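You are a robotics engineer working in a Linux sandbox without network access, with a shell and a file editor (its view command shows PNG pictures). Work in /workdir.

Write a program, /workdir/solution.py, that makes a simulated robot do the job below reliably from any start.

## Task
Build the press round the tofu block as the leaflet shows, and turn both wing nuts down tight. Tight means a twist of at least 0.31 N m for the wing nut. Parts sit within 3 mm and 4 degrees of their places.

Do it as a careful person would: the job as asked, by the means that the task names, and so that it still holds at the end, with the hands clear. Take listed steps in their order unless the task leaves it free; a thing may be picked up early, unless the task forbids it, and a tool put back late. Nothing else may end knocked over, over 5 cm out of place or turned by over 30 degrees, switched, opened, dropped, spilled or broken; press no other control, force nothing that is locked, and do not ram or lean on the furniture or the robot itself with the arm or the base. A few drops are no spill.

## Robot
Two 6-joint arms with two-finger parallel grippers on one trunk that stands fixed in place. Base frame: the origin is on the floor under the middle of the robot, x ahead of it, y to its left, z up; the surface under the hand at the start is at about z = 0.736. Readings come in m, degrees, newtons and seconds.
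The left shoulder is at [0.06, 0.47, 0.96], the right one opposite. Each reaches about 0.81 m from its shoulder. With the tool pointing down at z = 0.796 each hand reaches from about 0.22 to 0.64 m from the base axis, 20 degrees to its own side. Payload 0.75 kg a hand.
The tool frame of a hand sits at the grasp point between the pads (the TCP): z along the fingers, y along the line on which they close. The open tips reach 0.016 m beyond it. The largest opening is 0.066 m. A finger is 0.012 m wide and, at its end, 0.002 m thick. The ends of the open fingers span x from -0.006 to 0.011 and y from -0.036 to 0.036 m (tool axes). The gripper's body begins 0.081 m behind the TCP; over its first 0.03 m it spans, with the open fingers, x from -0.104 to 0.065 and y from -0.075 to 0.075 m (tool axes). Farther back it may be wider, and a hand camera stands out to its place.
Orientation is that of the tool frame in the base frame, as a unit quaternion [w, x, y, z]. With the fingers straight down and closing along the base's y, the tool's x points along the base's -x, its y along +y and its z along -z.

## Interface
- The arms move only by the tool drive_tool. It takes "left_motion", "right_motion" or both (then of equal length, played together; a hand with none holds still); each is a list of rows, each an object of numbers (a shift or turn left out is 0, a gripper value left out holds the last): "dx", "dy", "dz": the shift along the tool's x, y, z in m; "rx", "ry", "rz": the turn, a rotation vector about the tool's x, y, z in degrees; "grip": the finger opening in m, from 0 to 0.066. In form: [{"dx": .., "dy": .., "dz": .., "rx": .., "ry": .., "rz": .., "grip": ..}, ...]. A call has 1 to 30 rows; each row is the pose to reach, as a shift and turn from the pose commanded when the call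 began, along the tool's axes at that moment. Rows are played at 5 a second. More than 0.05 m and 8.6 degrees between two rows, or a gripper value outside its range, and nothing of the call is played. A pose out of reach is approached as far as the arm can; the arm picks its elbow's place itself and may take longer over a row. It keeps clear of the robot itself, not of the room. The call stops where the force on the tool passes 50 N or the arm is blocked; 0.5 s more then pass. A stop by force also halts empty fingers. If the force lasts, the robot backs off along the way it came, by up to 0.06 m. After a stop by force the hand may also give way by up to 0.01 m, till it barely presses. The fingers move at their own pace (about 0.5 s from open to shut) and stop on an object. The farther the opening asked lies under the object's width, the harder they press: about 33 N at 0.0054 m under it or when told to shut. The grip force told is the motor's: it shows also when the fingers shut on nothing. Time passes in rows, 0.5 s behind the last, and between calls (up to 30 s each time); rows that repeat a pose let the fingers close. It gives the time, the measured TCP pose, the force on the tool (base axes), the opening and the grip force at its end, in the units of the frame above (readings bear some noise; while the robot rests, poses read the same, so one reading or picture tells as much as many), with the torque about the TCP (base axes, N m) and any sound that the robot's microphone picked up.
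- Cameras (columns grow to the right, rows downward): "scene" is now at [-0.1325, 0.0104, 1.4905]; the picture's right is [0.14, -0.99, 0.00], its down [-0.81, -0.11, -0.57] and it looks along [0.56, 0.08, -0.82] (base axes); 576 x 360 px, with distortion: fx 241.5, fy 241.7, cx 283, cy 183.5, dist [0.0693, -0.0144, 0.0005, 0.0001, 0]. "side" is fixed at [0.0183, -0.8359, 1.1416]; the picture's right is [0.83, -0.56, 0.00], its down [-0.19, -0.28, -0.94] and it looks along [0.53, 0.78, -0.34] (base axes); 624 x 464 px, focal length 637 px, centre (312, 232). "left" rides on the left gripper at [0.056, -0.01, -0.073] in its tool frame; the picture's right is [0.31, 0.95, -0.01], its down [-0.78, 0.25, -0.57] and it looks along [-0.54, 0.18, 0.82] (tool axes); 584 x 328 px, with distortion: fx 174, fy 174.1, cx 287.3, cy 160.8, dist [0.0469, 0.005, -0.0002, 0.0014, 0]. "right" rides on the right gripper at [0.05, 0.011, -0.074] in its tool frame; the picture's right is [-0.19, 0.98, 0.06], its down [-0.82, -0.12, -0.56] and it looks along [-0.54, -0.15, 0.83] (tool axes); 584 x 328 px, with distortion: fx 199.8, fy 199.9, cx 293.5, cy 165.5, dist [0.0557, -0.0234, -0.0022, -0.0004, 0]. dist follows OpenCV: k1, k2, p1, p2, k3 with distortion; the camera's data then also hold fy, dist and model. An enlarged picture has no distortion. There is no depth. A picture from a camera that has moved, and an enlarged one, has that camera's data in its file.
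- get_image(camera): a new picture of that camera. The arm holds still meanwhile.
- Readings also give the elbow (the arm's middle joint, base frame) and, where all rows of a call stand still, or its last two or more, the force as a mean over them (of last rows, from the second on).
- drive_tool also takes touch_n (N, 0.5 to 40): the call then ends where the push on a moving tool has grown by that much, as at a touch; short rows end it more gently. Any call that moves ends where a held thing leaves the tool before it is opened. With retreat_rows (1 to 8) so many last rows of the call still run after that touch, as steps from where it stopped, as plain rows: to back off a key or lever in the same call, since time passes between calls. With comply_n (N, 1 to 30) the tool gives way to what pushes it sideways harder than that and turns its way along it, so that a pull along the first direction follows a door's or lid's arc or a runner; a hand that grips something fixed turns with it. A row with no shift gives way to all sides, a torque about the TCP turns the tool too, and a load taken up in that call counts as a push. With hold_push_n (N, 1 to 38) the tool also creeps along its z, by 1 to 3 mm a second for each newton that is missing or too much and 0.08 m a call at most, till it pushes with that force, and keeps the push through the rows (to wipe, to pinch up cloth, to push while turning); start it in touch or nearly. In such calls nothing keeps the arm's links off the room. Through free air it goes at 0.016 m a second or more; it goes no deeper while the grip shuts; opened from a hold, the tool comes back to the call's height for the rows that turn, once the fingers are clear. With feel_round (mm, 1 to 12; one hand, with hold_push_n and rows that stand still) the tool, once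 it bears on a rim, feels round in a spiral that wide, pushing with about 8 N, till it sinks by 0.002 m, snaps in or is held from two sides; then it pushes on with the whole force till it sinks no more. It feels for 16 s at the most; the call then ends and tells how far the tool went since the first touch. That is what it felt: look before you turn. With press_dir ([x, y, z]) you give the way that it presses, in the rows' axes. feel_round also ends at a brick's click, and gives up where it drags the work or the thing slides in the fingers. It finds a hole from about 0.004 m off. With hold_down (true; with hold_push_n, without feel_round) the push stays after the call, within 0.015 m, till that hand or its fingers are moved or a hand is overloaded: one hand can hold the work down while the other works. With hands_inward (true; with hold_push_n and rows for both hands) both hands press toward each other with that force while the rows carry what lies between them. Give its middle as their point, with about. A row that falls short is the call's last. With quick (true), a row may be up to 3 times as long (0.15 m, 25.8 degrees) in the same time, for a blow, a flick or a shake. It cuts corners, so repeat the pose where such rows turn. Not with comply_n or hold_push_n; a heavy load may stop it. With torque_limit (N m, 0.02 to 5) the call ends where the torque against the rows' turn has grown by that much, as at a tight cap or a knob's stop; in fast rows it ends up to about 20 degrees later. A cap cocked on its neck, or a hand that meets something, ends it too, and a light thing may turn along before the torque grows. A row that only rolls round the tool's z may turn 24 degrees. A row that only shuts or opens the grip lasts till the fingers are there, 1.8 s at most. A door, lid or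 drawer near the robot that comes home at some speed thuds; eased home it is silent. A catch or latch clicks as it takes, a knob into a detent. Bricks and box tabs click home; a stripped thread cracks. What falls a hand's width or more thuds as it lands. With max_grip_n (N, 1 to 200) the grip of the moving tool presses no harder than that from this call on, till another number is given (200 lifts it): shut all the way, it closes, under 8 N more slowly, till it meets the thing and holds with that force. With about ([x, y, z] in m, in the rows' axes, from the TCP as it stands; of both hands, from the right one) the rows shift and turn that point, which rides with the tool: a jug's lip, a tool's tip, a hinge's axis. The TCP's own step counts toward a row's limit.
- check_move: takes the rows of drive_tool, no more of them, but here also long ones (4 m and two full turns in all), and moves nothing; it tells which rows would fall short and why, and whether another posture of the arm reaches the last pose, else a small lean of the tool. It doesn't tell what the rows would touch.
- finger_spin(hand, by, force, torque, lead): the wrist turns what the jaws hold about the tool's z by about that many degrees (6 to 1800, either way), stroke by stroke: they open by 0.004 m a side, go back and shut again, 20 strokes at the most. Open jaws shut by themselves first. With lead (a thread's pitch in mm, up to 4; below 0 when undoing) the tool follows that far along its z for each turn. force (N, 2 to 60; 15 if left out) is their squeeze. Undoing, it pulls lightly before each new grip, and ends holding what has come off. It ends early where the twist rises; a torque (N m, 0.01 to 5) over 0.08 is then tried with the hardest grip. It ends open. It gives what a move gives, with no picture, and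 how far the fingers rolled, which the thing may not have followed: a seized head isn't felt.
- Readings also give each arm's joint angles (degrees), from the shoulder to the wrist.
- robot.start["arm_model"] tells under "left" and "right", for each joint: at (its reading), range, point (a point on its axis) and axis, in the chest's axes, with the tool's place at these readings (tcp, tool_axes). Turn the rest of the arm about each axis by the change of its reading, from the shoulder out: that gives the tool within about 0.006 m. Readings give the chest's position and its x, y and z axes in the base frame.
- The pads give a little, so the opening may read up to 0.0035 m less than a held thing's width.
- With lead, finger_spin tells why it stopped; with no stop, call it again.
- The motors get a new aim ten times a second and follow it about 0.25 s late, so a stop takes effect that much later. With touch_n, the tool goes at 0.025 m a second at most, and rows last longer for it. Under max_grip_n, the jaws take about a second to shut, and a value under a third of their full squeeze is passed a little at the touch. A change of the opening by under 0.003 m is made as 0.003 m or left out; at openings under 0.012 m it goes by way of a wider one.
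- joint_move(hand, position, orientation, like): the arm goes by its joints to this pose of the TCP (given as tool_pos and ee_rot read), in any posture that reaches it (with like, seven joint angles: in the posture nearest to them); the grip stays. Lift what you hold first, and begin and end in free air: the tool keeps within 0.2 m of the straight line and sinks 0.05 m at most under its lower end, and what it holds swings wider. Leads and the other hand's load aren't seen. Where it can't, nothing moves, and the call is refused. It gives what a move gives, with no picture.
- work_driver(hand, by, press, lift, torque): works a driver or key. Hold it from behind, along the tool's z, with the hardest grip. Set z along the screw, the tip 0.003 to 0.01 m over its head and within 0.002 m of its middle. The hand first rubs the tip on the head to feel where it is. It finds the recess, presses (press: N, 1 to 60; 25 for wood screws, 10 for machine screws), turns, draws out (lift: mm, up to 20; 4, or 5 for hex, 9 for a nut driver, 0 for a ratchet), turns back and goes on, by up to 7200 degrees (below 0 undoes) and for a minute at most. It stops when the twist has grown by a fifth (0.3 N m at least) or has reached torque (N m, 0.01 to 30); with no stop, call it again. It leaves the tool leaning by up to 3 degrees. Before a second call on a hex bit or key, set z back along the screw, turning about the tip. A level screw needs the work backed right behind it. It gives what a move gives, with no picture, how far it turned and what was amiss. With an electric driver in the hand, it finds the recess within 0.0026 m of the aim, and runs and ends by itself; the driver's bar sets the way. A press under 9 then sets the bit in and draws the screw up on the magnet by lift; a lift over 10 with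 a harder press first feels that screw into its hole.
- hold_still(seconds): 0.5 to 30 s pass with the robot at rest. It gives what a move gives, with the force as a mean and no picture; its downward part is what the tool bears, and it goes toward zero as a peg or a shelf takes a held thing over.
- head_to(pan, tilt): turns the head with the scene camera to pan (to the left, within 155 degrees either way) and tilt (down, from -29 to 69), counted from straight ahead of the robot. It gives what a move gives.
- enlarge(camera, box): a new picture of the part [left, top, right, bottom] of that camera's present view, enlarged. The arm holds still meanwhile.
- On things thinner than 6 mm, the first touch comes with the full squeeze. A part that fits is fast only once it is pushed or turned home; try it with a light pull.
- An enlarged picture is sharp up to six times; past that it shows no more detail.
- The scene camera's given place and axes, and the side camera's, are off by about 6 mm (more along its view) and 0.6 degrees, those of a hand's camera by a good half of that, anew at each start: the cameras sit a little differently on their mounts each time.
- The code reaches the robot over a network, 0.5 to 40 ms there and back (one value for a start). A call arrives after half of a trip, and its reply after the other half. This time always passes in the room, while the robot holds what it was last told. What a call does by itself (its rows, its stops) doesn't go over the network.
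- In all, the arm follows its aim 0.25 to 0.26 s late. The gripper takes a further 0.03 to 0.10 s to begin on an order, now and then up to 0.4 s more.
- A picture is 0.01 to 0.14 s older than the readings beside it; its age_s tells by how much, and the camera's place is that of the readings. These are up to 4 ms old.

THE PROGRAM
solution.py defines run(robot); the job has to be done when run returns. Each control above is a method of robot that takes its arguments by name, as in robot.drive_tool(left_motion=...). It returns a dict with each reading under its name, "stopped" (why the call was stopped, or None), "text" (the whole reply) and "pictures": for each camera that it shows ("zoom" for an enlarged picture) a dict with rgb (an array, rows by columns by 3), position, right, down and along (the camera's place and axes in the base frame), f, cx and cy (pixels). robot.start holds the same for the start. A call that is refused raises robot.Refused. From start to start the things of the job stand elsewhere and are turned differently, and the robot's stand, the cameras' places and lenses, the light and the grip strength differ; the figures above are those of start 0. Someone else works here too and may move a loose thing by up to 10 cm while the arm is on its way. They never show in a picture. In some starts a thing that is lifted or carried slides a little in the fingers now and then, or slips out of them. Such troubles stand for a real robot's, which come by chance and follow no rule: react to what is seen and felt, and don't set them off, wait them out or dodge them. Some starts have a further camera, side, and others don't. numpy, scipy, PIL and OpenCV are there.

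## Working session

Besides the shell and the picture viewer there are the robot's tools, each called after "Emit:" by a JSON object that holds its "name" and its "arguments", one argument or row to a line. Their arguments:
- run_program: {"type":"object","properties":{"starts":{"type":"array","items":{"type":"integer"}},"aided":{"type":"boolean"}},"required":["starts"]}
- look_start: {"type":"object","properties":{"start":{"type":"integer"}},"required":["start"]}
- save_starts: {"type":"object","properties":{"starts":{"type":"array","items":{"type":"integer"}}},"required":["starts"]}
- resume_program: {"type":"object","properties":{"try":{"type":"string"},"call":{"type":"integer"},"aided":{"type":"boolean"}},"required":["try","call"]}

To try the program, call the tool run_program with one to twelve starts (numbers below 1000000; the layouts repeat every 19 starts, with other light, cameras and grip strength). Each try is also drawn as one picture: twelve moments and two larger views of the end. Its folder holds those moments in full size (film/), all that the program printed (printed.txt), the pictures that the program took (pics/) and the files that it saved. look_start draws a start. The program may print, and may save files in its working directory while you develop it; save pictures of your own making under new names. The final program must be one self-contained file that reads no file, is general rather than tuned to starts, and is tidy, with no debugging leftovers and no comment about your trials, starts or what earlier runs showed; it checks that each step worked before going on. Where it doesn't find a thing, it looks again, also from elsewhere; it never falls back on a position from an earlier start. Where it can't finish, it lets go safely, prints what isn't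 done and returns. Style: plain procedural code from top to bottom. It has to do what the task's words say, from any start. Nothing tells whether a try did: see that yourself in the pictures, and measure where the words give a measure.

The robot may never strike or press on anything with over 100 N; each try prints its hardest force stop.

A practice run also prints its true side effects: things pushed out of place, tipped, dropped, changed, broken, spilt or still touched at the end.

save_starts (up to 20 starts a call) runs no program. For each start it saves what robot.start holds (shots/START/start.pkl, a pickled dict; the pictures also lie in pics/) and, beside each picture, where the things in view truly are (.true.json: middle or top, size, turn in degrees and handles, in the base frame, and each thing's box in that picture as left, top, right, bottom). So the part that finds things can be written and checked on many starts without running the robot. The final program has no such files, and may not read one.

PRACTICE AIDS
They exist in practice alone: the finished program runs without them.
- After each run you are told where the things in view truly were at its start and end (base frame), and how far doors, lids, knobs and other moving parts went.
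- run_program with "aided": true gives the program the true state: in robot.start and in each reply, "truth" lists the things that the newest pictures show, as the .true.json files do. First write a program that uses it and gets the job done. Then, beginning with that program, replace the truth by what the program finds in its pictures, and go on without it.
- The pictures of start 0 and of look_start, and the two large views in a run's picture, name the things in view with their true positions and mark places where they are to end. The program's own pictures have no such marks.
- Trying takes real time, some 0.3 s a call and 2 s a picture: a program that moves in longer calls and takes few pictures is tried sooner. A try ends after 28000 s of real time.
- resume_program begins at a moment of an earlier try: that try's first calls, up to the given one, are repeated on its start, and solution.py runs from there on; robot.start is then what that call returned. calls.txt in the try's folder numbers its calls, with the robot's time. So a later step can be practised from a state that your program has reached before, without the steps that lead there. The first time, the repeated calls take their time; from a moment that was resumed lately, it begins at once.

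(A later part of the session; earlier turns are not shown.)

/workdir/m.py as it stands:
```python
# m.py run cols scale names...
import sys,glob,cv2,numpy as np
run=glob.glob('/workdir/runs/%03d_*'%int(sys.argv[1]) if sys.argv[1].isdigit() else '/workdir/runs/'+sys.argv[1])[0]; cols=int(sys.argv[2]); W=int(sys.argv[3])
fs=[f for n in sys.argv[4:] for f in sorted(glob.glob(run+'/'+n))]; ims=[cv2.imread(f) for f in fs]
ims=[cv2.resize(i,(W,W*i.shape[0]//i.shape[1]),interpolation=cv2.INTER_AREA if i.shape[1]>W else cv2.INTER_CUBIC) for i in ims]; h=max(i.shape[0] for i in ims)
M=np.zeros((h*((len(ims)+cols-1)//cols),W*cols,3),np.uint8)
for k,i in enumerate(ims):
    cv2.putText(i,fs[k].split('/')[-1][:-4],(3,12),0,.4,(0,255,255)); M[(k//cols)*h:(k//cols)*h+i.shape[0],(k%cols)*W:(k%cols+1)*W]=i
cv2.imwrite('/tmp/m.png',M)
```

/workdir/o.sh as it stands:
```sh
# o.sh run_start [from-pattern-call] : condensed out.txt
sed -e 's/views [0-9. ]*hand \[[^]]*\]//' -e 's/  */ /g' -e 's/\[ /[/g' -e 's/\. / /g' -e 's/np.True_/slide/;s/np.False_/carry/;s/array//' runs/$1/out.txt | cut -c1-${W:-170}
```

```bash
cd /workdir; for s in 19 20 21 22 23 24 25 26 27; do echo == $s; grep LADDER runs/026_start$s/out.txt | awk '{printf "%s:%s>%s F%s | ", $2,$3,$7,$9} END {print ""}'; done; tail -12 runs/026_start19/out.txt | cut -c1-200 | head -8; grep -h Trouble runs/026_start*/out.txt | sort | uniq -c
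```

```text
== 19
4:46.0>46.0 F3.2 | 5:46.0>46.0 F3.3 | 6:44.5>44.5 F4.9 | 
== 20
4:47.9>47.9 F3.6 | 5:47.9>47.9 F3.6 | 6:46.4>46.4 F5.3 | 7:46.4>46.4 F5.1 | 
== 21
4:42.8>42.8 F3.5 | 5:42.8>42.8 F3.5 | 6:41.0>41.0 F5.7 | 7:41.0>41.0 F5.6 | 7.9:41.0>41.0 F5.7 | 
== 22
4:48.8>44.9 F3.1 | 5:44.9>44.9 F4.6 | 6:44.9>44.9 F4.5 | 7:44.9>44.9 F4.6 | 7.9:43.7>43.7 F5.9 | 9:43.7>43.7 F5.8 | 
== 23
4:46.5>46.5 F4.1 | 5:46.5>46.5 F3.9 | 6:46.5>46.5 F3.5 | 7:45.9>45.9 F4.6 | 7.9:45.5>45.5 F5.4 | 9:44.5>44.5 F6.6 | 10:44.0>43.8 F7.7 | 
== 24
4:45.5>45.5 F3.4 | 5:45.5>45.5 F3.2 | 6:44.7>44.7 F4.1 | 7:44.1>44.1 F4.7 | 7.9:43.5>43.5 F5.3 | 9:42.6>42.6 F6.9 | 10:42.0>42.0 F7.7 | 12:40.9>40.9 F10.0 | 
== 25
4:43.7>43.7 F4.5 | 5:43.7>43.7 F4.5 | 6:43.7>43.7 F4.5 | 7:43.7>43.7 F4.2 | 7.9:42.5>42.2 F5.9 | 
== 26
4:44.7>44.7 F5.0 | 5:44.7>44.7 F4.9 | 6:44.7>44.7 F4.9 | 7:44.7>44.7 F5.2 | 
== 27
4:44.2>44.2 F4.1 | 5:44.2>44.2 F4.1 | 6:44.2>44.2 F4.0 | 7:42.9>42.9 F5.7 | 7.9:42.9>42.9 F5.4 | 9:41.9>41.9 F6.8 | 10:41.4>41.4 F8.2 | 12:40.5>40.5 F10.2 | 15:38.1>38.1 F12.8 | 19:34.2>33.8 F16.9 | 
  File "solution.py", line 53, in turn
    pose[:3, :3] = cv2.Rodrigues(np.array(vector, float))[0]
                   ~~~~~~~~~~~~~^^^^^^^^^^^^^^^^^^^^^^^^^
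cv2.error: OpenCV(4.12.0) /io/opencv/modules/calib3d/src/calibration_base.cpp:131: error: (-2:Unspecified error) in function 'void cv::Rodrigues(cv::InputArray, cv::OutputArray, cv::OutputArray)'
> Input matrix must be 1x3 or 3x1 for a rotation vector, or 3x3 for a rotation matrix:
>     '((srcSz == Size(3, 1) || srcSz == Size(1, 3)) && srccn == 1) || (srcSz == Size(1, 1) && srccn == 3) || (srcSz == Size(3, 3) && srccn == 1)'
> where
>     'srcSz' is [1 x 2]
      6 Trouble: no hand can take the bar where it is.
      5 Trouble: no hand can take the tofu where it is.
      1 Trouble: stopped in row 7 (left hand): the held thing left the tool; the commanded pose is now the measured one.
      6 Trouble: the bar is not where it was.
      1 Trouble: the collar is not seen in the fingers.
      7 Trouble: the collar is not where it was.
      1 Trouble: the fingers missed the tofu.
      1 Trouble: the plate could not be brought within reach.
      1 Trouble: the plate is not where it was.
```

```bash
cd /workdir; for s in 20 26; do echo == $s; W=200 ./o.sh 026_start$s | grep -v -E "sink|centre" | tail -26; done; echo == 23;  W=200 ./o.sh 026_start23 | grep -v -E "sink|centre" | tail -24
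```

```text
== 20
PLAN bar 11.0 left DRAG 
 [226] look bar m 0.47/226 moved [0.1 -0.4 0 0 0 0.3]
 [226] look bar m 0.47/226 moved [0 -0.4 0 0 0 0.4]
Trouble: the bar is not where it was.
 opened 13.0
 review dish 0.77 [-0 -0 -0.] bar 0.85 [0 0 -0.]
PLAN bar 11.0 left DRAG 
 [237] look bar m 0.51/224 moved [-0.2 -0.5 0 0 0 0.4]
 [237] look bar m 0.52/224 moved [-0.3 -0.5 0 0 0 0.4]
Trouble: the bar is not where it was.
 opened 13.0
 review dish 0.76 [-0 0 0.] bar 0.86 [-0 -0 0.]
PLAN bar 11.0 left DRAG 
 [248] look bar m 0.51/223 moved [-0.2 -0.5 0 0 0 0.4]
 [248] look bar m 0.52/223 moved [-0.3 -0.5 0 0 0 0.4]
Trouble: the bar is not where it was.
 opened 13.0
 review dish 0.77 [0 -0 -0.] bar 0.86 [0 0 -0.]
PLAN bar 11.0 left DRAG 
 [259] look bar m 0.48/225 moved [-0.1 -0.5 0 0 0 0.4]
 [259] look bar m 0.49/225 moved [-0.2 -0.5 0 0 0 0.4]
Trouble: the bar is not where it was.
 TRUE yaw -91.0 t 1.4 p 1.0
 checkpoint 262
 TRUE yaw -91.0 t 1.4 p 1.0
F 7 built 2 next build_in real 549 troubles 7
== 26
 [197] look bar m 0.82/194 moved [-0.3 -0.6 0 0 0 0.2]
 pressing [2.2 -0.3 11.8 -0.4 0.2 -0 ] [-2.3, 0.7, 14.2]
 review wide side 0.75 [0 0 0.] LOST bar 0.61 [0 0 0.] LOST
 search wide side [('0.82', ([635., 230., 736.])), ('0.65', array([634., 177., 736.]))]
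 search bar [('0.63', ([649., 177., 736.])), ('0.51', array([647., 157., 736.]))]
Trouble: no hand can take the bar where it is.
 opened 12.9
 review wide side 0.82 [-0 0 -0.]
 search bar [('0.63', ([649., 177., 736.])), ('0.51', array([647., 157., 736.]))]
Trouble: no hand can take the bar where it is.
 review wide side 0.82 [-0 -0 0.]
 search bar [('0.63', ([649., 177., 736.])), ('0.51', array([647., 157., 736.]))]
Trouble: no hand can take the bar where it is.
 review wide side 0.82 [0 0 -0.]
 search bar [('0.63', ([649., 177., 736.])), ('0.52', array([647., 157., 736.]))]
Trouble: no hand can take the bar where it is.
 review wide side 0.82 [-0 -0 -0.]
 search bar [('0.63', ([649., 177., 736.])), ('0.51', array([647., 157., 736.]))]
Trouble: no hand can take the bar where it is.
 review wide side 0.82 [-0 0 -0.]
 search bar [('0.63', ([649., 177., 736.])), ('0.51', array([647., 157., 736.]))]
Trouble: no hand can take the bar where it is.
 TRUE yaw -91.0 t 1.0 p 1.6
 checkpoint 240
 TRUE yaw -91.0 t 1.0 p 1.6
F 7 built 2 next build_in real 500 troubles 6
== 23
 search collar [('0.82', ([566., -185., 736.])), ('0.78', array([566., -184., 736.]))]
PLAN collar 1.2 right at [0 0 6.] tilt -0 lean 0 w22 o48 
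 [463] look collar m 0.16/134 moved [-3.4 1.4 0 0 0 -0 ]
 [463] look collar m 0.33/128 moved [-8.8 2.4 0 0 0 9.9]
Trouble: the collar is not where it was.
 review collar 0.79 [0.4 1.8 0 ]
PLAN collar 1.2 right at [0 0 6.] tilt -0 lean 0 w22 o48 
 [473] look collar m 0.07/133 moved [2 0.5 0 0 0 0 ]
 [473] look collar m 0.44/121 moved [-10.2 -2.8 0 0 0 -0.1]
Trouble: the collar is not where it was.
 review collar 0.79 [-0.5 -1.1 -0 ]
PLAN collar 1.2 right at [0 0 6.] tilt -0 lean 0 w22 o48 
 [483] look collar m 0.08/127 moved [-0 0.9 0 0 0 0 ]
 [483] look collar m 0.24/127 moved [-6 3.7 0 0 0 -8.6]
Trouble: the collar is not where it was.
 review collar 0.63 [-0.2 -2.2 0 ]
PLAN collar 1.2 right at [0 0 6.] tilt -0 lean 0 w22 o48 
 [493] look collar m 0.13/136 moved [1 1.5 0 0 0 -0.1]
 [493] look collar m 0.41/121 moved [-10.1 0.1 0 0 0 0.1]
Trouble: the collar is not where it was.
 TRUE yaw -89.0 t 1.2 p 0.5 b 1.2 c 1.2
 checkpoint 496
 TRUE yaw -89.0 t 1.2 p 0.5 b 1.2 c 1.2
F 10 built 4 next build_in real 880 troubles 7
```

```bash
cd /workdir; for r in runs/01[6-9]_* runs/02[0-6]_*; do [ -f $r/out.txt ] && { n=$(grep -c "pick miss" $r/out.txt); d=$(grep -E -o "left the tool|is not seen in the fingers|has slid in the fingers|sits badly" $r/out.txt | sort | uniq -c | awk '{printf "%s%s%s ", $1,$2,$3}'); echo "$(basename $r) picks $n $d"; }; done | awk '{printf "%s; ", $0} END {print ""}' | fold -w 220; W=200 ./o.sh 026_start23 | grep -v -E "sink|centre" | grep -B12 -A8 "not seen in the f"
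```

```text
016_start0 picks 7 ; 016_start4 picks 1 ; 018_start0 picks 13 ; 019_start0 picks 1 ; 020_start0 picks 2 1leftthe ; 020_start2 picks 0 ; 020_start3 picks 3 ; 020_start6 picks 1 ; 021_start0 picks 6 2leftthe ; 021_start2 p
icks 3 ; 021_start3 picks 5 ; 021_start6 picks 10 1leftthe ; 022_start2 picks 0 ; 023_start1 picks 11 ; 023_start2 picks 20 ; 023_start3 picks 11 1hasslid ; 023_start4 picks 23 2hasslid 1sitsbadly ; 023_start5 picks 13 ;
 023_start6 picks 8 4leftthe ; 024_start1 picks 7 2leftthe ; 024_start2 picks 7 ; 024_start5 picks 11 3leftthe ; 024_start7 picks 11 1hasslid 2leftthe 1sitsbadly ; 024_start8 picks 13 1sitsbadly ; 025_start19 picks 22 ; 
025_start20 picks 3 2hasslid 2leftthe ; 025_start21 picks 21 ; 025_start22 picks 2 2leftthe ; 025_start23 picks 21 2leftthe ; 025_start24 picks 19 ; 025_start25 picks 2 6leftthe ; 025_start26 picks 2 2leftthe ; 025_start
27 picks 16 6sitsbadly ; 026_start19 picks 11 ; 026_start20 picks 3 ; 026_start21 picks 10 ; 026_start22 picks 11 ; 026_start23 picks 8 2leftthe ; 026_start24 picks 11 ; 026_start25 picks 11 1isnot ; 026_start26 picks 4 
; 026_start27 picks 3 ; 
```

```bash
cd /workdir; W=200 ./o.sh 026_start23 | grep -v -E "sink|centre" | grep -B7 -A6 "STOP"; ls runs/026_start23/look46*; python m.py 026_start23 3 520 'look463_*'; W=200 ./o.sh 026_start23 | grep -E "PLAN plate|pressing|review" | head -40
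```

```text
 TRUE yaw -89.0 t 1.2 p 0.5 b 1.2 c 1.2
 checkpoint 420
PLAN collar 0.5 left at [0 0 6.] tilt 19 lean -29 w22 o48 
 [426] look collar m 0.94/191 moved [-0.1 0.1 0 0 0 -0.5]
 pick miss [0.3 -0.2 -1.1 -0.2 -0.4 0.1] opening 20.299999999999997 of 22.11813179364315
 [435] look collar m 0.96/166 moved [4 -3.4 -0 0.1 0 0 ]
 aim (-103, 0, 118, 0) 0.05467752072480112
 [437] STOP drive_tool stopped in row 7 (left hand): the held thing left the tool; the commanded pose is now the measured one
Trouble: stopped in row 7 (left hand): the held thing left the tool; the commanded pose is now the measured one.
 opened 13.0
 review
 search collar [('0.81', ([567., -183., 736.])), ('0.75', array([565., -184., 736.]))]
PLAN collar 1.2 right at [0 0 6.] tilt 0 lean 0 w22 o48 
 [453] look collar m 0.08/130 moved [4.5 0.7 0 0 0 -0 ]
runs/026_start23/look463_0.jpg
runs/026_start23/look463_1.jpg
runs/026_start23/look463_2.jpg
 review dish 0.99 [1.4 1.6 0.7]
PLAN plate 11.0 right DRAG 
 pressing [1.3 0.3 0.7 0 -0.3 0 ] [-4.1, -1.3, 7.7]
 review plate 0.11 [0 0 0.] LOST nut 1.00 [-9.8 -6.9 3.2] dish 0.99 [-1.6 1 0.3]
PLAN plate 11.0 right DRAG 
 pressing [1.8 -0.1 0.2 -0.9 -0.5 0 ] [0.6, 0.8, 7.7]
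 review wide end 0.96 [-3 -3.2 -3.2] nut 0.68 [0 0 0.] LOST plate 0.14 [0 0 0.] LOST
PLAN plate 11.0 right DRAG 
 pressing [0.9 0.5 0.2 -0.1 -0.1 0.3] [-6.5, -2.1, 8.0]
 review plate 0.23 [0 0 0.] LOST nut 0.91 [-2.8 -2.4 1 ]
PLAN plate 11.0 right DRAG 
 pressing [1 1.6 0.5 -0 -0.5 0.3] [-0.4, 0.2, 4.6]
 review wide end 0.97 [-2.5 -3.1 0.3] nut 0.83 [-2.9 -0.8 1 ] plate 0.12 [0 0 0.] LOST
PLAN plate 11.0 right DRAG 
 pressing [0.1 -0.2 0.7 0.3 0.2 0.4] [-3.1, -0.8, 4.0]
 review nut 0.88 [8.2 -4 -4.3] plate 0.23 [0 0 0.] LOST
 review nut 0.93 [-3.7 7.4 1.8]
PLAN plate 11.0 right DRAG 
 pressing [1.8 -0 0.2 -0.3 -0.9 0.2] [-3.2, -1.6, 8.0]
 review wide end 0.97 [-4.2 -0.5 -0.4] nut 0.98 [-2.6 -2.2 3.2] plate 0.16 [0 0 0.] LOST
PLAN plate 10.2 right at [-28 0 26.] tilt 34 lean -22 w25 o51 (carry, ([-103.3, -206.2, 0 , 0 , 0 , -15 ]))
 review
PLAN plate 0.0 right at [0 0 18.] tilt 0 lean 0 w25 o51 
 review
 review
 review collar 0.60 [0 0 0.] LOST
 review collar 0.79 [0.4 1.8 0 ]
 review collar 0.79 [-0.5 -1.1 -0 ]
 review collar 0.63 [-0.2 -2.2 0 ]
```

View /tmp/m.png

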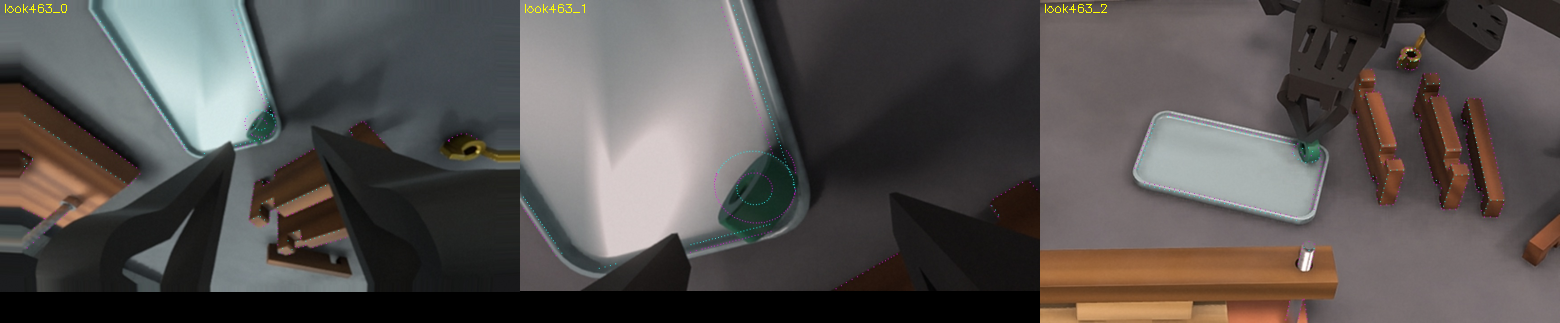

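```bash
cd /workdir; for s in 19 20 21 22 23 24 25 26; do echo == $s; W=120 ./o.sh 026_start$s | grep -v -E "sink|centre|LADDER" | sed -n '/PLAN tofu/,/PLACED tofu/p' | grep -E "PLAN|look tofu|pick|Troub|PLACED" | sed -e 's/look tofu m//' -e 's/moved//' | awk '{printf "%s |", $0} END {print ""}' | cut -c1-900; done
```

```text
== 19
PLAN tofu 0.1 right at [0 0 12.] tilt 12 lean 0 w52 o66  | [73]  0.94/186  [-0.7 0.4 0 0 0 -0.2] | pick miss [-0.7 -0.3 2.5 -0.3 -0.1 0.1] opening 44.5 of 51.52669979257431 | [96]  0.90/209  [0.5 0.5 0.1 0.2 -0.3 -0.4] | [99]  0.93/196  [0 -0 0 -0.1 -0.2 0 ] | [103]  0.93/196  [-0 -0 -0 0 -0 0.] | [108]  0.93/196  [0 0 0 0.2 -0.1 0 ] | [116]  0.95/169  [0.2 -0.6 -0.1 -0.3 -0.2 0.1] | PLACED tofu [-0 -0.5 -0.2 -0.1 -0.3 0.2] |
== 20
PLAN tofu 0.4 right at [0 0 13.] tilt 12 lean 0 w54 o66  | [75]  0.95/175  [0.1 -0.1 0 0 0 0.3] | pick miss [0.1 0 -1.1 0.2 -0.3 0.4] opening 46.4 of 53.90696766317308 | [104]  0.91/188  [-0.1 0.1 0.2 -0.2 0.3 -0.2] | [107]  0.89/175  [0.2 0.1 -0 -0 -0.2 -0.2] | [111]  0.91/176  [0 0 -0 0 -0.1 -0 ] | [125]  0.90/175  [-0.1 -0.1 0 0.1 -0.2 0.2] | [129]  0.96/152  [0.2 -0.6 -0.4 0.2 -0.3 0.1] | PLACED tofu [-0.3 -0.4 -0.1 -0.1 -0.3 0 ] |
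== 21
PLAN tofu 0.1 right at [0 0 12.] tilt 12 lean 0 w48 o66  | [70]  0.97/169  [-0.1 0.3 0 0 0 0 ] | pick miss [-0.5 0.1 -1 -0.2 -0.2 0.2] opening 41.0 of 48.12400736996498 | [104]  0.86/178  [1.4 1.1 0.2 -0.1 -0.1 -0.1] | [104]  0.85/178  [1.5 1.1 0.2 -0.2 -0.3 -0.1] | [107]  0.91/169  [-0.1 -0 -0.1 -0 -0 -0.1] | [111]  0.89/159  [-0.1 0 -0 -0.2 0.2 -0 ] | [116]  0.91/155  [0 -0.1 0 0.1 0 0 ] | [120]  0.97/163  [0 -0 -0.2 -0.3 -0.3 0 ] | PLACED tofu [-0.2 -0.8 -0.1 -0.4 -0.3 0.1] |
== 22
PLAN tofu 0.1 left at [0 0 12.] tilt -12 lean -0 w51 o66  | [76]  0.94/168  [-0.3 0.2 0 0 0 -0.2] | pick miss [-0 0.2 -0.6 0.2 0 0.1] opening 43.7 of 51.370609206087934 | [114]  0.94/176  [-1.3 -0.2 -0.1 -0.3 0.2 -0.4] | [117]  0.99/160  [0.1 -0.3 -0 -0 -0.3 0 ] | [121]  0.98/160  [0.1 -0.4 -0.1 0.1 -0.3 0.1] | [127]  0.97/157  [-0.1 0.1 0 -0.3 -0 -0.1] | [132]  0.99/153  [0 0.1 -0.3 0.2 -1.2 0.1] | PLACED tofu [0.2 0.7 -0.1 0.1 -0.7 -0 ] |
== 23
PLAN tofu 0.1 right at [0 0 13.] tilt 12 lean 0 w53 o66  | [74]  0.93/193  [-0.5 0 0 0 0 -0.6] | pick miss [0.1 0.6 -3.2 -0 -0.3 0.2] opening 43.8 of 52.66221855629321 | [119]  0.91/201  [0.7 0.7 0 -0.1 -0.2 0.1] | [122]  0.89/190  [-0.1 -0 -0 -0.1 -0 0.1] | [125]  0.88/189  [0 0 0 -0 -0.1 -0 ] | [134]  0.88/189  [0 0.1 -0 -0.3 -0.1 -0 ] | [144]  0.94/177  [0.2 -0.1 0.4 0.1 -0.6 -0.1] | PLACED tofu [-0.1 -0.4 -0 -0.3 -0.4 0.1] |
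== 24
PLAN tofu 0.0 right at [0 0 12.] tilt 12 lean 0 w51 o66  | [72]  0.93/200  [-0 0.4 0 0 0 -0.1] | pick miss [0.9 0.4 0.2 0.4 -0.1 0.1] opening 40.9 of 50.53293258510222 | [119]  0.92/205  [-0.4 0.4 0 -0.1 -0.4 0.3] | [122]  0.93/205  [-0.1 -0 0 -0.1 0.2 -0 ] | [126]  0.93/204  [0 -0.1 0 0.1 -0.1 0.1] | [132]  0.93/203  [0.1 0.1 -0 -0 -0.1 -0.1] | [137]  0.95/167  [-0 0 0 -0.3 -0.2 0 ] | PLACED tofu [0 -0.1 -0 -0.4 -0.3 0.2] |
== 25
PLAN tofu 0.2 right at [0 0 12.] tilt 12 lean 0 w50 o66  | [78]  0.94/174  [-0 0.2 0 0 0 0.2] | pick miss [-0.2 0.1 1.3 0.6 -0.4 0 ] opening 42.2 of 49.710095178641204 | [111]  0.90/191  [0.3 -0.4 -0.1 -0.2 -0.3 0 ] | [114]  0.92/202  [-0 -0 -0 0 -0.1 -0 ] | [117]  0.92/200  [0.1 0.1 -0 -0 -0 -0.1] | [124]  0.93/201  [-0 -0.1 0 0.1 0 0.1] | [128]  0.97/162  [-0 -0 -0.1 -0.1 -0.3 -0 ] | PLACED tofu [0.1 0.7 -0 -0.3 -0.4 0 ] |
== 26
PLAN tofu 0.1 right at [0 0 12.] tilt 12 lean 0 w52 o66  | [92]  0.98/164  [-0.6 0.1 0 0 0 0 ] | pick miss [0.1 1 2 -0.1 -0.1 0.2] opening 44.699999999999996 of 51.65387040393078 | [125]  0.94/192  [-0.3 -0.1 -2.7 0.8 0.3 -0.6] | [128]  0.92/186  [0.2 0 0 -0 -0.6 -0.1] | [131]  0.92/182  [-0.1 -0 -0 0 -0.1 0.1] | [137]  0.92/186  [0.2 0 0 -0.1 -0.4 -0.1] | [142]  1.00/152  [0.1 -0 -0.2 -0.4 -0.4 0.1] | PLACED tofu [-0 -0.2 -0.1 -0.1 -1 0.4] |
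```

```bash
cd /workdir; W=200 ./o.sh 026_start20 | grep -v -E "sink|centre" | sed -n '/PLAN bar/,$p' | head -8; python m.py 026_start20 2 780 'look226_*'
```

```text
PLAN bar 11.1 left DRAG 
 [188] look bar m 0.98/288 moved [-0 0.3 0 0 0 0 ]
 pressing [0.9 0.7 -0.6 -0.8 -0.5 -0.2] [-1.5, 0.4, 7.2]
 review wide side 0.85 [-0 -0.5 0.1] bar 0.66 [0 0 0.] LOST collar 0.82 [-0.8 -0.5 0 ] dish 0.76 [0.2 -0 -0 ]
 search bar [('0.85', ([690., 150., 736.])), ('0.74', array([692., 167., 736.]))]
PLAN bar 11.0 left DRAG 
 [204] look bar m 0.52/226 moved [-0.3 -0.4 0 0 0 0.4]
 [204] look bar m 0.54/226 moved [-0.5 -0.4 0 0 0 0.4]
```

View /tmp/m.png

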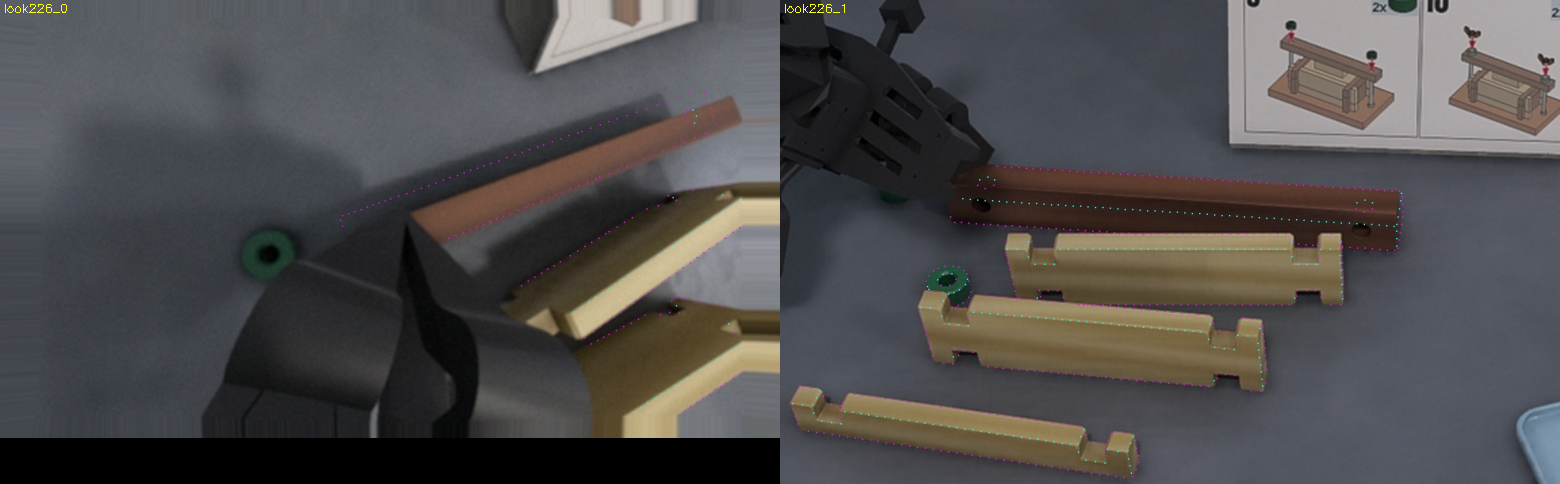

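```bash
cd /workdir
W=200 ./o.sh 025_start27 | grep -v -E "sink|centre|grip " | grep -B6 -A3 "sits badly" | head -42; cat t13.py | head -20
```

```text
 checkpoint 418
 INSPECT t 1.00 [-0.5 0.3 0.4] ns 0.92 [-1.3 0.5 -0.4] ns 0.99 [-0.6 -0.1 -0.1] wd 0.99 [-0.5 0.3 0.3] wd 0.99 [-1.1 0.1 0.1] wd 0.99 [-0.6 0.1 0.2] wd 0.99 [-0.6 0.2 0.3] ne 0.97 [-0.2 -0.2 0.2]
PLAN narrow end 1.8 right at [-10 0 11.] tilt 24 lean -0 w12 o38 
 [423] look narrow end m 0.97/153 moved [-0 -0 0 0 0 -0.1]
 pick miss [0.1 -0.3 0.9 0.2 -0.1 0 ] opening 10.9 of 11.981671880758997
 [433] look narrow end m 0.99/104 moved [0.3 0.6 1.4 -0.3 -1.2 0.5]
Trouble: the narrow end sits badly in the fingers.
 [437] look narrow end m 0.98/103 moved [0.8 -0.1 -0.6 0.1 0.2 -0.1]
 opened 37.0
 review
 INSPECT t 1.00 [-0.5 0.2 0.4] ns 0.92 [-1.4 0.5 -0.4] ns 0.99 [-0.6 -0.1 -0.2] wd 0.99 [-0.5 0.3 0.3] wd 0.99 [-1.1 0.1 0.1] wd 0.99 [-0.6 0.1 0.2] wd 0.99 [-0.6 0.3 0.3] ne 0.98 [-0.2 -0.3 0.1]
PLAN narrow end 1.0 right at [-10 0 11.] tilt 24 lean -0 w12 o38 
 [455] look narrow end m 0.97/153 moved [0.1 -0.1 0 0 0 -0 ]
 pick miss [0.3 0.1 -0.8 0.2 -0.2 -0 ] opening 10.9 of 11.981671880758997
 [466] look narrow end m 0.98/109 moved [-0.7 0.1 0.9 -0.3 -1.3 0.6]
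Trouble: the narrow end sits badly in the fingers.
 [470] look narrow end m 0.98/110 moved [0.1 0 0.1 -0 -0.2 0.1]
 opened 37.0
 review
 INSPECT t 1.00 [-0.5 0.2 0.4] ns 0.89 [-1.6 0.5 -0.6] ns 0.99 [-0.6 -0.1 -0.1] wd 0.99 [-0.5 0.3 0.3] wd 0.98 [-1.1 0.1 0.1] wd 0.99 [-0.6 0.1 0.2] wd 0.99 [-0.6 0.2 0.3] ne 0.98 [-0.2 -0.3 0.2]
PLAN narrow end 0.9 right at [-10 0 11.] tilt 24 lean -0 w12 o38 
 [487] look narrow end m 0.98/154 moved [0.1 -0.1 0 0 0 -0 ]
 pick miss [-0.4 -0.4 -0.3 0 -0.1 0.3] opening 10.9 of 11.981671880758997
 [496] look narrow end m 0.99/110 moved [-0.5 0.9 1 -0.6 -1.2 0.6]
Trouble: the narrow end sits badly in the fingers.
 [500] look narrow end m 0.99/111 moved [-0.1 0.1 0.3 -0.1 -0.2 -0 ]
 opened 37.0
 review
 INSPECT t 1.00 [-0.5 0.2 0.4] ns 0.87 [-1.7 0.5 -0.7] ns 0.99 [-0.6 -0.1 -0.2] wd 0.97 [-0.5 0.3 0.3] wd 0.99 [-1.1 0.1 0 ] wd 0.99 [-0.6 0.1 0.2] wd 0.99 [-0.6 0.2 0.3] ne 0.98 [-0.2 -0.3 0.2]
PLAN narrow end 0.9 right at [-10 0 11.] tilt 24 lean -0 w12 o38 
 [517] look narrow end m 0.98/154 moved [0.2 -0.1 0 0 0 -0.1]
 pick miss [0.3 -0.6 1.8 -0.3 0 -0 ] opening 10.9 of 11.981671880758997
 [527] look narrow end m 0.99/111 moved [-0.6 0.8 0 -0.2 -3.1 0.4]
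Trouble: the narrow end sits badly in the fingers.
 [531] look narrow end m 0.99/111 moved [0.4 -0 -0.3 0 -0.1 0 ]
 opened 37.0
 review
 INSPECT t 1.00 [-0.5 0.2 0.4] ns 0.87 [-1.7 0.5 -0.7] ns 0.99 [-0.6 -0.1 -0.1] wd 0.97 [-0.5 0.3 0.3] wd 0.99 [-1.1 0.1 0.1] wd 0.99 [-0.6 0.1 0.2] wd 0.99 [-0.6 0.2 0.3] ne 0.98 [-0.2 -0.3 0.1]
PLAN narrow end 0.9 right at [-10 0 11.] tilt 24 lean -0 w12 o38 
 [549] look narrow end m 0.97/155 moved [0.2 -0.1 0 0 0 -0.1]
 pick miss [-0.9 0.2 0.2 0.1 0.5 0.1] opening 10.9 of 11.981671880758997
 [558] look narrow end m 0.98/110 moved [-0.9 -0.4 1.6 -0.7 -1.2 0.3]
from sim import *
import glob
def loadcell(run,n):
    c=pickle.load(open('%s/cell%03d.pkl'%(run,n),'rb')); c['shapes']=part_shapes(c['size'])
    for p,s in zip(c['parts'],c['sizes']): p['shape']=finished(dish_shape(),s) if p['kind']=='dish' else c['shapes'][p['kind']]
    return c
def dishvar(L,W,H,size):
    shape = new_shape()
    add_solid(shape, box_corners((-L+3, -W+3, 0), (L-3, W-3, DISH_FLOOR)), BLUE)
    for out, along, far, half in ((X, Y, L, W-10), (-X, Y, L, W-10), (Y, X, W, L-10), (-Y, X, W, L-10)):
        a, b = out * far + along * half, out * far - along * half
        add_line(shape, a + H * Z, b + H * Z, out, Z, 1.0, BLUE)
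        add_line(shape, a - 2 * out, b - 2 * out, out, -Z, 1.0, BLUE, 0.5)
        add_line(shape, a + H * Z - 3 * out, b + H * Z - 3 * out, -out, Z, 0.5, BLUE, 0.5)
        add_solid(shape, box_corners(b - 3 * out - 5 * along, a + 5 * along + H * Z), BLUE)
    return finished(shape,size)
if __name__=='__main__':
  ims=[]
  for run in ['runs/009_start21','runs/009_start24','runs/009_start4','runs/009_start8','runs/007_start1','runs/007_start3']:
    L,P=pics(run); T=[r['truth'] for n,k,r in L if n=='enlarge'][0]
```

```bash
cd /workdir; cat src/c_vision.py; sed -n 1,103p src/a_geometry.py | grep -E "^def |^[A-Z]|^import|^from"
```

```text
# ---------------------------------------------------------------- pictures

def camera_pose(picture):
    axes = np.stack([picture["right"], picture["down"], picture["along"]], 1)
    pose = shift(picture["position"])
    pose[:3, :3] = Rotation.from_matrix(axes).as_matrix()
    return pose


def project(view, points):
    local = carry_points(inverse(view["pose"]), points)
    depth = local[..., 2]
    return local[..., :2] / np.maximum(depth, 1e-4)[..., None] * view["f"] + view["centre"], depth


def pixel_rays(view, pixels):
    flat = (pixels - view["centre"]) / view["f"]
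    return np.concatenate([flat, np.ones_like(flat[..., :1])], -1) @ view["pose"][:3, :3].T


def on_level(view, pixels, height):
    rays = pixel_rays(view, pixels)
    eye = view["pose"][:3, 3]
    return eye + rays * (height - eye[2]) / np.minimum(rays[..., 2:], -1e-3)


def table_grey(picture, table):
    """The colour that the bare table has in this camera."""
    rgb = cv2.blur(picture["rgb"].astype(np.float32), (3, 3))[::2, ::2]
    view = dict(pose=camera_pose(picture), f=picture["f"], centre=np.array([picture["cx"], picture["cy"]]))
    rows, columns = np.indices(rgb.shape[:2]) * 2.0
    spots = on_level(view, np.stack([columns, rows], -1), table)
    colours = rgb[(abs(spots[..., 0] - 0.48) < 0.22) & (abs(spots[..., 1]) < 0.5)] + 1
    colours = colours[colours.sum(1) > 0.6 * np.percentile(colours.sum(1), 70)]
    tints = np.log(colours[:, 0] / colours[:, 2])
    return np.median(colours[tints < np.percentile(tints, 20) + 0.12], 0)


def make_view(picture, grey, pose):
    """A picture without distortion and colour cast, with maps of how well each pixel suits each paint."""
    rgb = picture["rgb"].astype(np.float32)
    f, cx, cy = picture["f"], picture["cx"], picture["cy"]
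    height, width = rgb.shape[:2]
    valid = np.ones((height, width), np.uint8)
    if np.any(picture.get("dist", 0)):
        lens = np.array([[f, 0, cx], [0, picture["fy"], cy], [0, 0, 1.0]])
        ideal = np.array([[f, 0, cx], [0, f, cy], [0, 0, 1.0]])
        maps = cv2.initUndistortRectifyMap(lens, np.array(picture["dist"], float), None, ideal, (width, height), 5)
        rgb = cv2.remap(rgb, *maps, cv2.INTER_CUBIC, borderMode=cv2.BORDER_REPLICATE).clip(0)
        valid = cv2.remap(valid, *maps, cv2.INTER_NEAREST)
    valid = cv2.erode(valid, np.ones((7, 7), np.uint8), borderValue=0)
    picture = dict(rgb=rgb.clip(0, 255).astype(np.uint8))
    rgb = rgb / grey.astype(np.float32)
    red, green, blue = cv2.split(rgb)
    light = 0.3 * red + 0.55 * green + 0.15 * blue
    tones = cv2.merge([light, 0.7 * (red - blue), 1.2 * (green - (red + blue) / 2)])
    red, green, blue = cv2.split(cv2.GaussianBlur(rgb, (0, 0), 0.8))
    warmth = (red - blue) / (red + 0.05)
    wood = ramp(warmth, 0.2, 0.33)
    white = np.maximum(ramp(warmth, 0.04, 0.1) * ramp(red, 0.7, 1.1), ramp(light, 1.25, 1.5)) * ramp(warmth, 0.42, 0.3)
    leaf = ramp((green - red) / (green + 0.08), 0.1, 0.25) * ramp((green - blue) / (green + 0.08), -0.03, 0.04)
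    plain = 1 - np.maximum(np.maximum(wood, leaf), 0.6 * white)
    cool, black = ramp(warmth, 0.02, -0.06), ramp(red, 0.95, 0.6) * (1 - wood)
    paints = np.stack([plain, wood, white, leaf, cool, black, np.full_like(red, 0.8)], -1)
    return dict(pose=pose, f=f, centre=np.array([cx, cy]) - 0.5, tones=tones, paints=paints, valid=valid > 0,
                rgb=picture["rgb"])


def in_picture(view, pixels, depth):
    height, width = view["valid"].shape
    columns = np.clip(pixels[..., 0], 0, width - 1).astype(int)
    rows = np.clip(pixels[..., 1], 0, height - 1).astype(int)
    return view["valid"][rows, columns] & (depth > 0.02)


def read_at(image, pixels):
    spots = pixels.reshape(len(pixels), -1, 2).astype(np.float32)
    values = cv2.remap(image, spots, None, cv2.INTER_LINEAR, borderMode=cv2.BORDER_REPLICATE)
    return values.reshape(pixels.shape[:-1] + image.shape[2:])


# ---------------------------------------------------------------- fitting shapes to edges

def first_hits(eye, points, bodies):
    """Where the rays from eye through points first meet a body (1 is at the point), and the paint there."""
    reach = np.full(len(points), np.inf)
    paint = np.full(len(points), PLAIN)
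    ways = unit(points - eye)
    for body in bodies:
        axes = body["pose"][:3, :3]
        start = (eye - body["pose"][:3, 3]) @ axes
        for solid in body["shape"]["solids"]:
            to_middle = axes @ (solid["middle"] - start)
            grown = body.get("margin", 0) - solid["skin"]
            span = solid["span"] + 2 * body.get("margin", 0)
            near = np.flatnonzero(to_middle @ to_middle - (ways @ to_middle) ** 2 < span ** 2)
            if not len(near):
                continue
            outside = solid["planes"][:, :3] @ start + solid["planes"][:, 3] - grown
            rate = (points[near] - eye) @ (axes @ solid["planes"][:, :3].T)
            crossing = -outside / np.where(abs(rate) < 1e-12, 1e-12, rate)
            enter = np.where(rate < 0, crossing, 0).max(1)
            leave = np.where(rate >= 0, crossing, np.inf).min(1)
            hit = (enter < leave) & (enter < reach[near]) & (enter > 0)
            reach[near[hit]] = enter[hit]
            paint[near[hit]] = solid["paint"]
    return reach, paint


def visible_samples(view, bodies, others, spacing):
    """Points on those edges of the bodies that the view shows, about so many pixels apart."""
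    eye = view["pose"][:3, 3]
    found = []
    for number, body in enumerate(bodies):
        shape = body["shape"]
        sight = unit(shape["core"] - carry_points(inverse(body["pose"]), eye))
        facing1, facing2 = -(sight * shape["face1"]).sum(1), -(sight * shape["face2"]).sum(1)
        bisector = shape["face1"] + shape["face2"]
        flank = ~bisector.any(1)
        across = np.cross(shape["along"], sight)
        slant = np.linalg.norm(across, axis=1)
        across = unit(across) * np.where((across * bisector).sum(1) < 0, -1, 1)[:, None]
        crease = np.minimum(facing1, facing2) > 0.02
        local = shape["core"] + shape["radius"][:, None] * np.where(crease[:, None], unit(bisector), across)
        points = carry_points(body["pose"], local)
        pixels, depth = project(view, points)
        density = view["f"] / np.maximum(depth, 0.02) * MM
        stride = np.clip(np.round(spacing / (density * slant + 1e-6)), 1, 14).astype(int)
        keep = (flank | (np.maximum(facing1, facing2) > 0.02)) & (slant > 0.25) & (shape["step"] % stride == 0)
        keep = np.flatnonzero(keep & in_picture(view, pixels, depth))
        way, out = (project(view, carry_points(body["pose"], local[keep] + 1e-5 * v[keep]))[0] - pixels[keep]
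                    for v in (shape["along"], across))
        normal = unit(way)[:, ::-1] * [1, -1]
        normal *= np.where((normal * out).sum(1) < 0, -1, 1)[:, None]
        found.append(dict(body=np.full(len(keep), number), local=local[keep], point=points[keep], pixel=pixels[keep],
                          normal=normal, density=density[keep], crease=crease[keep], paint=shape["paint"][keep],
                          trust=shape["trust"][keep], line=shape["line"][keep] + 1000 * number,
                          out=across[keep] @ body["pose"][:3, :3].T))
    samples = {name: np.concatenate([one[name] for one in found]) for name in found[0]}
    count = len(samples["point"])
    beside = samples["point"] + samples["out"] * (2.5 * MM / samples["density"])[:, None]
    reach, paint = first_hits(eye, np.concatenate([samples["point"], beside]), bodies + others)
    distance = np.linalg.norm(samples["point"] - eye, axis=1)
    samples["behind"] = np.where(samples["crease"], samples["paint"], paint[count:])
    clear = (1 - reach[:count]) * distance < 0.5 * MM
    return {name: values[clear] for name, values in samples.items()}


def edge_candidates(view, samples, reach):
    """For each sample the offsets of the likeliest edges along its normal, and how good they look."""
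    step = 0.5 if reach.max() < 12 else 1.0
    half = int((reach.max() + 4) / step)
    offsets = np.arange(-half, half + 1) * step
    normal = samples["normal"][:, None]
    spots = samples["pixel"][:, None] + offsets[:, None] * normal
    tones = sum(read_at(view["tones"], spots + k * normal[..., ::-1] * [1, -1]) for k in (-1.5, 0, 1.5)) / 3
    slope = gaussian_filter1d(tones, 0.8 / step, axis=1, order=1) / step
    strength = np.linalg.norm(slope, axis=2)
    contrast = 3 * strength / (tones[..., 0] + 0.3)
    paints = read_at(view["paints"], spots)
    rows = np.arange(len(spots))
    inside = np.roll(paints[rows, :, samples["paint"]], int(2 / step), 1)
    outside = np.roll(paints[rows, :, samples["behind"]], -int(3 / step), 1)
    quality = contrast ** 2 / (contrast ** 2 + 0.1 ** 2) * (0.15 + 0.85 * inside) * (0.3 + 0.7 * outside)
    before, after = np.roll(strength, 1, 1), np.roll(strength, -1, 1)
    quality *= (strength > before) & (strength >= after) & (abs(offsets) <= reach[:, None])
    places = offsets + step * 0.5 * (before - after) / np.minimum(before + after - 2 * strength, -1e-9)
    best = np.argsort(-quality, 1)[:, :4]
    quality = np.take_along_axis(quality, best, 1)
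    return np.where(quality > 0, np.take_along_axis(places, best, 1), 0), quality


def freedom(members, about, spread, axes=np.eye(3)):
    """Bodies and views that may move together. spread: the likely shifts and turns along axes, or a covariance."""
    spread = np.array(spread, float)
    if spread.ndim == 2:
        basis = np.linalg.cholesky(spread + 1e-12 * np.eye(6))
    else:
        basis = (np.kron(np.eye(2), axes) * spread)[:, spread > 0]
    return dict(members=members, about=np.array(about), basis=basis, amount=np.zeros(basis.shape[1]))


def sliding(body, far, angle):
    return freedom([body], body["pose"][:3, 3], [far, far, 0, 0, 0, angle])


def among(thing, things):
    return any(thing is other for other in things)


def sample_rates(view, bodies, samples, freedoms):
    """How far each sample moves along its normal, in pixels, with each way in which things may move."""
    local = carry_points(inverse(view["pose"]), samples["point"])
    normal = samples["normal"]
    pull = np.c_[normal, -(normal * local[:, :2]).sum(1) / local[:, 2]] * (view["f"] / local[:, 2:])
    pull = pull @ view["pose"][:3, :3].T
    blocks = []
    for free in freedoms:
        moves = np.array([among(body, free["members"]) for body in bodies], float) - among(view, free["members"])
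        rates = np.c_[pull, np.cross(samples["point"] - free["about"], pull)] @ free["basis"]
        blocks.append(rates * moves[samples["body"], None])
    return np.concatenate(blocks, 1)


def match_edges(rates, places, quality, weight, amount, starts, blurs):
    """Improves several guesses at once while the pull of the edges is narrowed; gives the best and its doubt."""
    rates, places, quality = (v.astype(np.float32) for v in (rates, places, quality))
    size = len(amount)
    steps = starts
    for blur in blurs:
        misses = places - (steps.astype(np.float32) @ rates.T)[..., None]
        likely = quality * np.exp(-0.5 * np.minimum((misses / blur) ** 2, 40))
        total = likely.sum(2)
        pull = weight * np.minimum(total, 1) * total / (total + 0.1) / (1 + 0.3 * blur ** 2)
        miss = (likely * misses).sum(2) / (total + 1e-9)
        stiffness = (rates.T * pull[:, None]) @ rates + np.eye(size)
        steps = steps + np.linalg.solve(stiffness, ((pull * miss) @ rates - steps - amount)[..., None])[..., 0]
    scores = likely.max(2) @ np.sqrt(weight) - 0.5 * ((steps + amount) ** 2).sum(1)
    return steps[np.argmax(scores)], np.linalg.inv(stiffness[np.argmax(scores)])


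def fit(views, bodies, freedoms, others=(), rounds=3, guess=True):
    """Moves what is free till the bodies' edges lie on the pictures' edges. others only hide things.

    Each body gets "seen" (its samples in sight) and "match" (the share of them that found their edge); each freedom
    gets "doubt", the covariance that is left.
    """
    random = np.random.default_rng(0)
    size = sum(len(free["amount"]) for free in freedoms)
    doubt = np.eye(size)
    for body in bodies:
        body.update(seen=0, match=0.0)
    for view in views:
        view["match"] = 0.0
    for free in freedoms:
        free["doubt"] = free["basis"] @ free["basis"].T
    for lap in range(rounds):
        columns = []
        for number, view in enumerate(views):
            samples = visible_samples(view, bodies, list(others) + view.get("hiding", []), 9 if lap == 0 else 6)
            if len(samples["body"]) < 3:
                continue
            rates = sample_rates(view, bodies, samples, freedoms)
            spread = np.sqrt(((rates @ doubt) * rates).sum(1))
            places, quality = edge_candidates(view, samples, np.minimum(3 * spread + (5 if lap == 1 else 3), 70))
            _, line, counts = np.unique(samples["line"], return_inverse=True, return_counts=True)
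            bias = 0.15 ** 2 + (np.where(samples["crease"], 0.2, 0.1) * samples["density"]) ** 2
            weight = samples["trust"] * np.where(samples["crease"], 0.4, 1) / (0.3 ** 2 + counts[line] * bias)
            columns.append((rates, places, quality, weight, spread, samples["body"], np.full(len(weight), number),
                            samples["trust"] * np.where(samples["behind"] == samples["paint"], 0.3, 1)))
            view["last"] = (samples, places, quality)
        if not columns:
            return
        rates, places, quality, weight, spread, owner, source, worth = (np.concatenate(c) for c in zip(*columns))
        amount = np.concatenate([free["amount"] for free in freedoms])
        starts = np.zeros((1, size))
        blurs = [2.0, 1.4, 1.0, 0.8, 0.8] if lap < rounds - 1 else [1.0, 0.8, 0.8, 0.8]
        wide = np.percentile(spread, 85)
        if guess and lap == 0 and wide > 1.5:
            blur = float(np.clip(0.3 * wide, 2, 7))
            some = random.permutation(len(weight))[:300]
            guesses = random.normal(size=(3000 if wide > 5 else 400, size))
            guesses *= random.uniform(0.2, 1.3, (len(guesses), 1))
            misses = ((places[some] - (guesses @ rates[some].T)[..., None]) / blur).astype(np.float32)
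            scores = (quality[some].astype(np.float32) / (1 + misses ** 2)).max(2) @ np.sqrt(weight[some])
            starts = np.r_[starts, guesses[np.argsort(-scores)[:24 if wide > 5 else 8]]]
            blurs = np.geomspace(blur * 1.2, 1.2, 9)
        step, doubt = match_edges(rates, places, quality, weight, amount, starts, blurs)
        first = 0
        for free in freedoms:
            own = slice(first, first + len(free["amount"]))
            first = own.stop
            motion = twist(free["basis"] @ step[own], free["about"])
            free["amount"] = free["amount"] + step[own]
            free["doubt"] = free["basis"] @ doubt[own, own] @ free["basis"].T
            free["about"] = carry_points(motion, free["about"])
            for member in free["members"]:
                member["pose"] = motion @ member["pose"]
    hits = ramp((quality * np.exp(-0.5 * ((places - (rates @ step)[:, None]) / 1.3) ** 2)).max(1), 0.05, 0.4)
    for number, body in enumerate(bodies):
        own = owner == number
        body.update(seen=int(own.sum()), match=float(hits[own] @ worth[own] / (worth[own].sum() + 1e-9)))
    for number, view in enumerate(views):
        own = source == number
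        view["match"] = float(hits[own] @ worth[own] / (worth[own].sum() + 1e-9))


The parts are found by fitting their shapes to the edges in the pictures. The same fit tells where a hand truly is
import itertools
import cv2
import numpy as np
from scipy.ndimage import gaussian_filter1d
from scipy.spatial import ConvexHull
from scipy.spatial.transform import Rotation
MM = 0.001
DEG = np.pi / 180
X, Y, Z = np.eye(3)
def unit(v):
def length(v):
def wrap(angle, period=2 * np.pi):
def ramp(value, low, high):
def interpolate(wanted, marks, rows):
def shift(by):
def turn(vector, about=(0, 0, 0)):
def turn_vector(pose):
def inverse(pose):
def carry_points(pose, points):
def twist(vector, about):
def difference(pose, goal):
def turned_like(seat, pose):
def offset_from(pose, seat):
def between(pose, goal, share):
def yaw_of(pose):
def level_pose(place, yaw):
```

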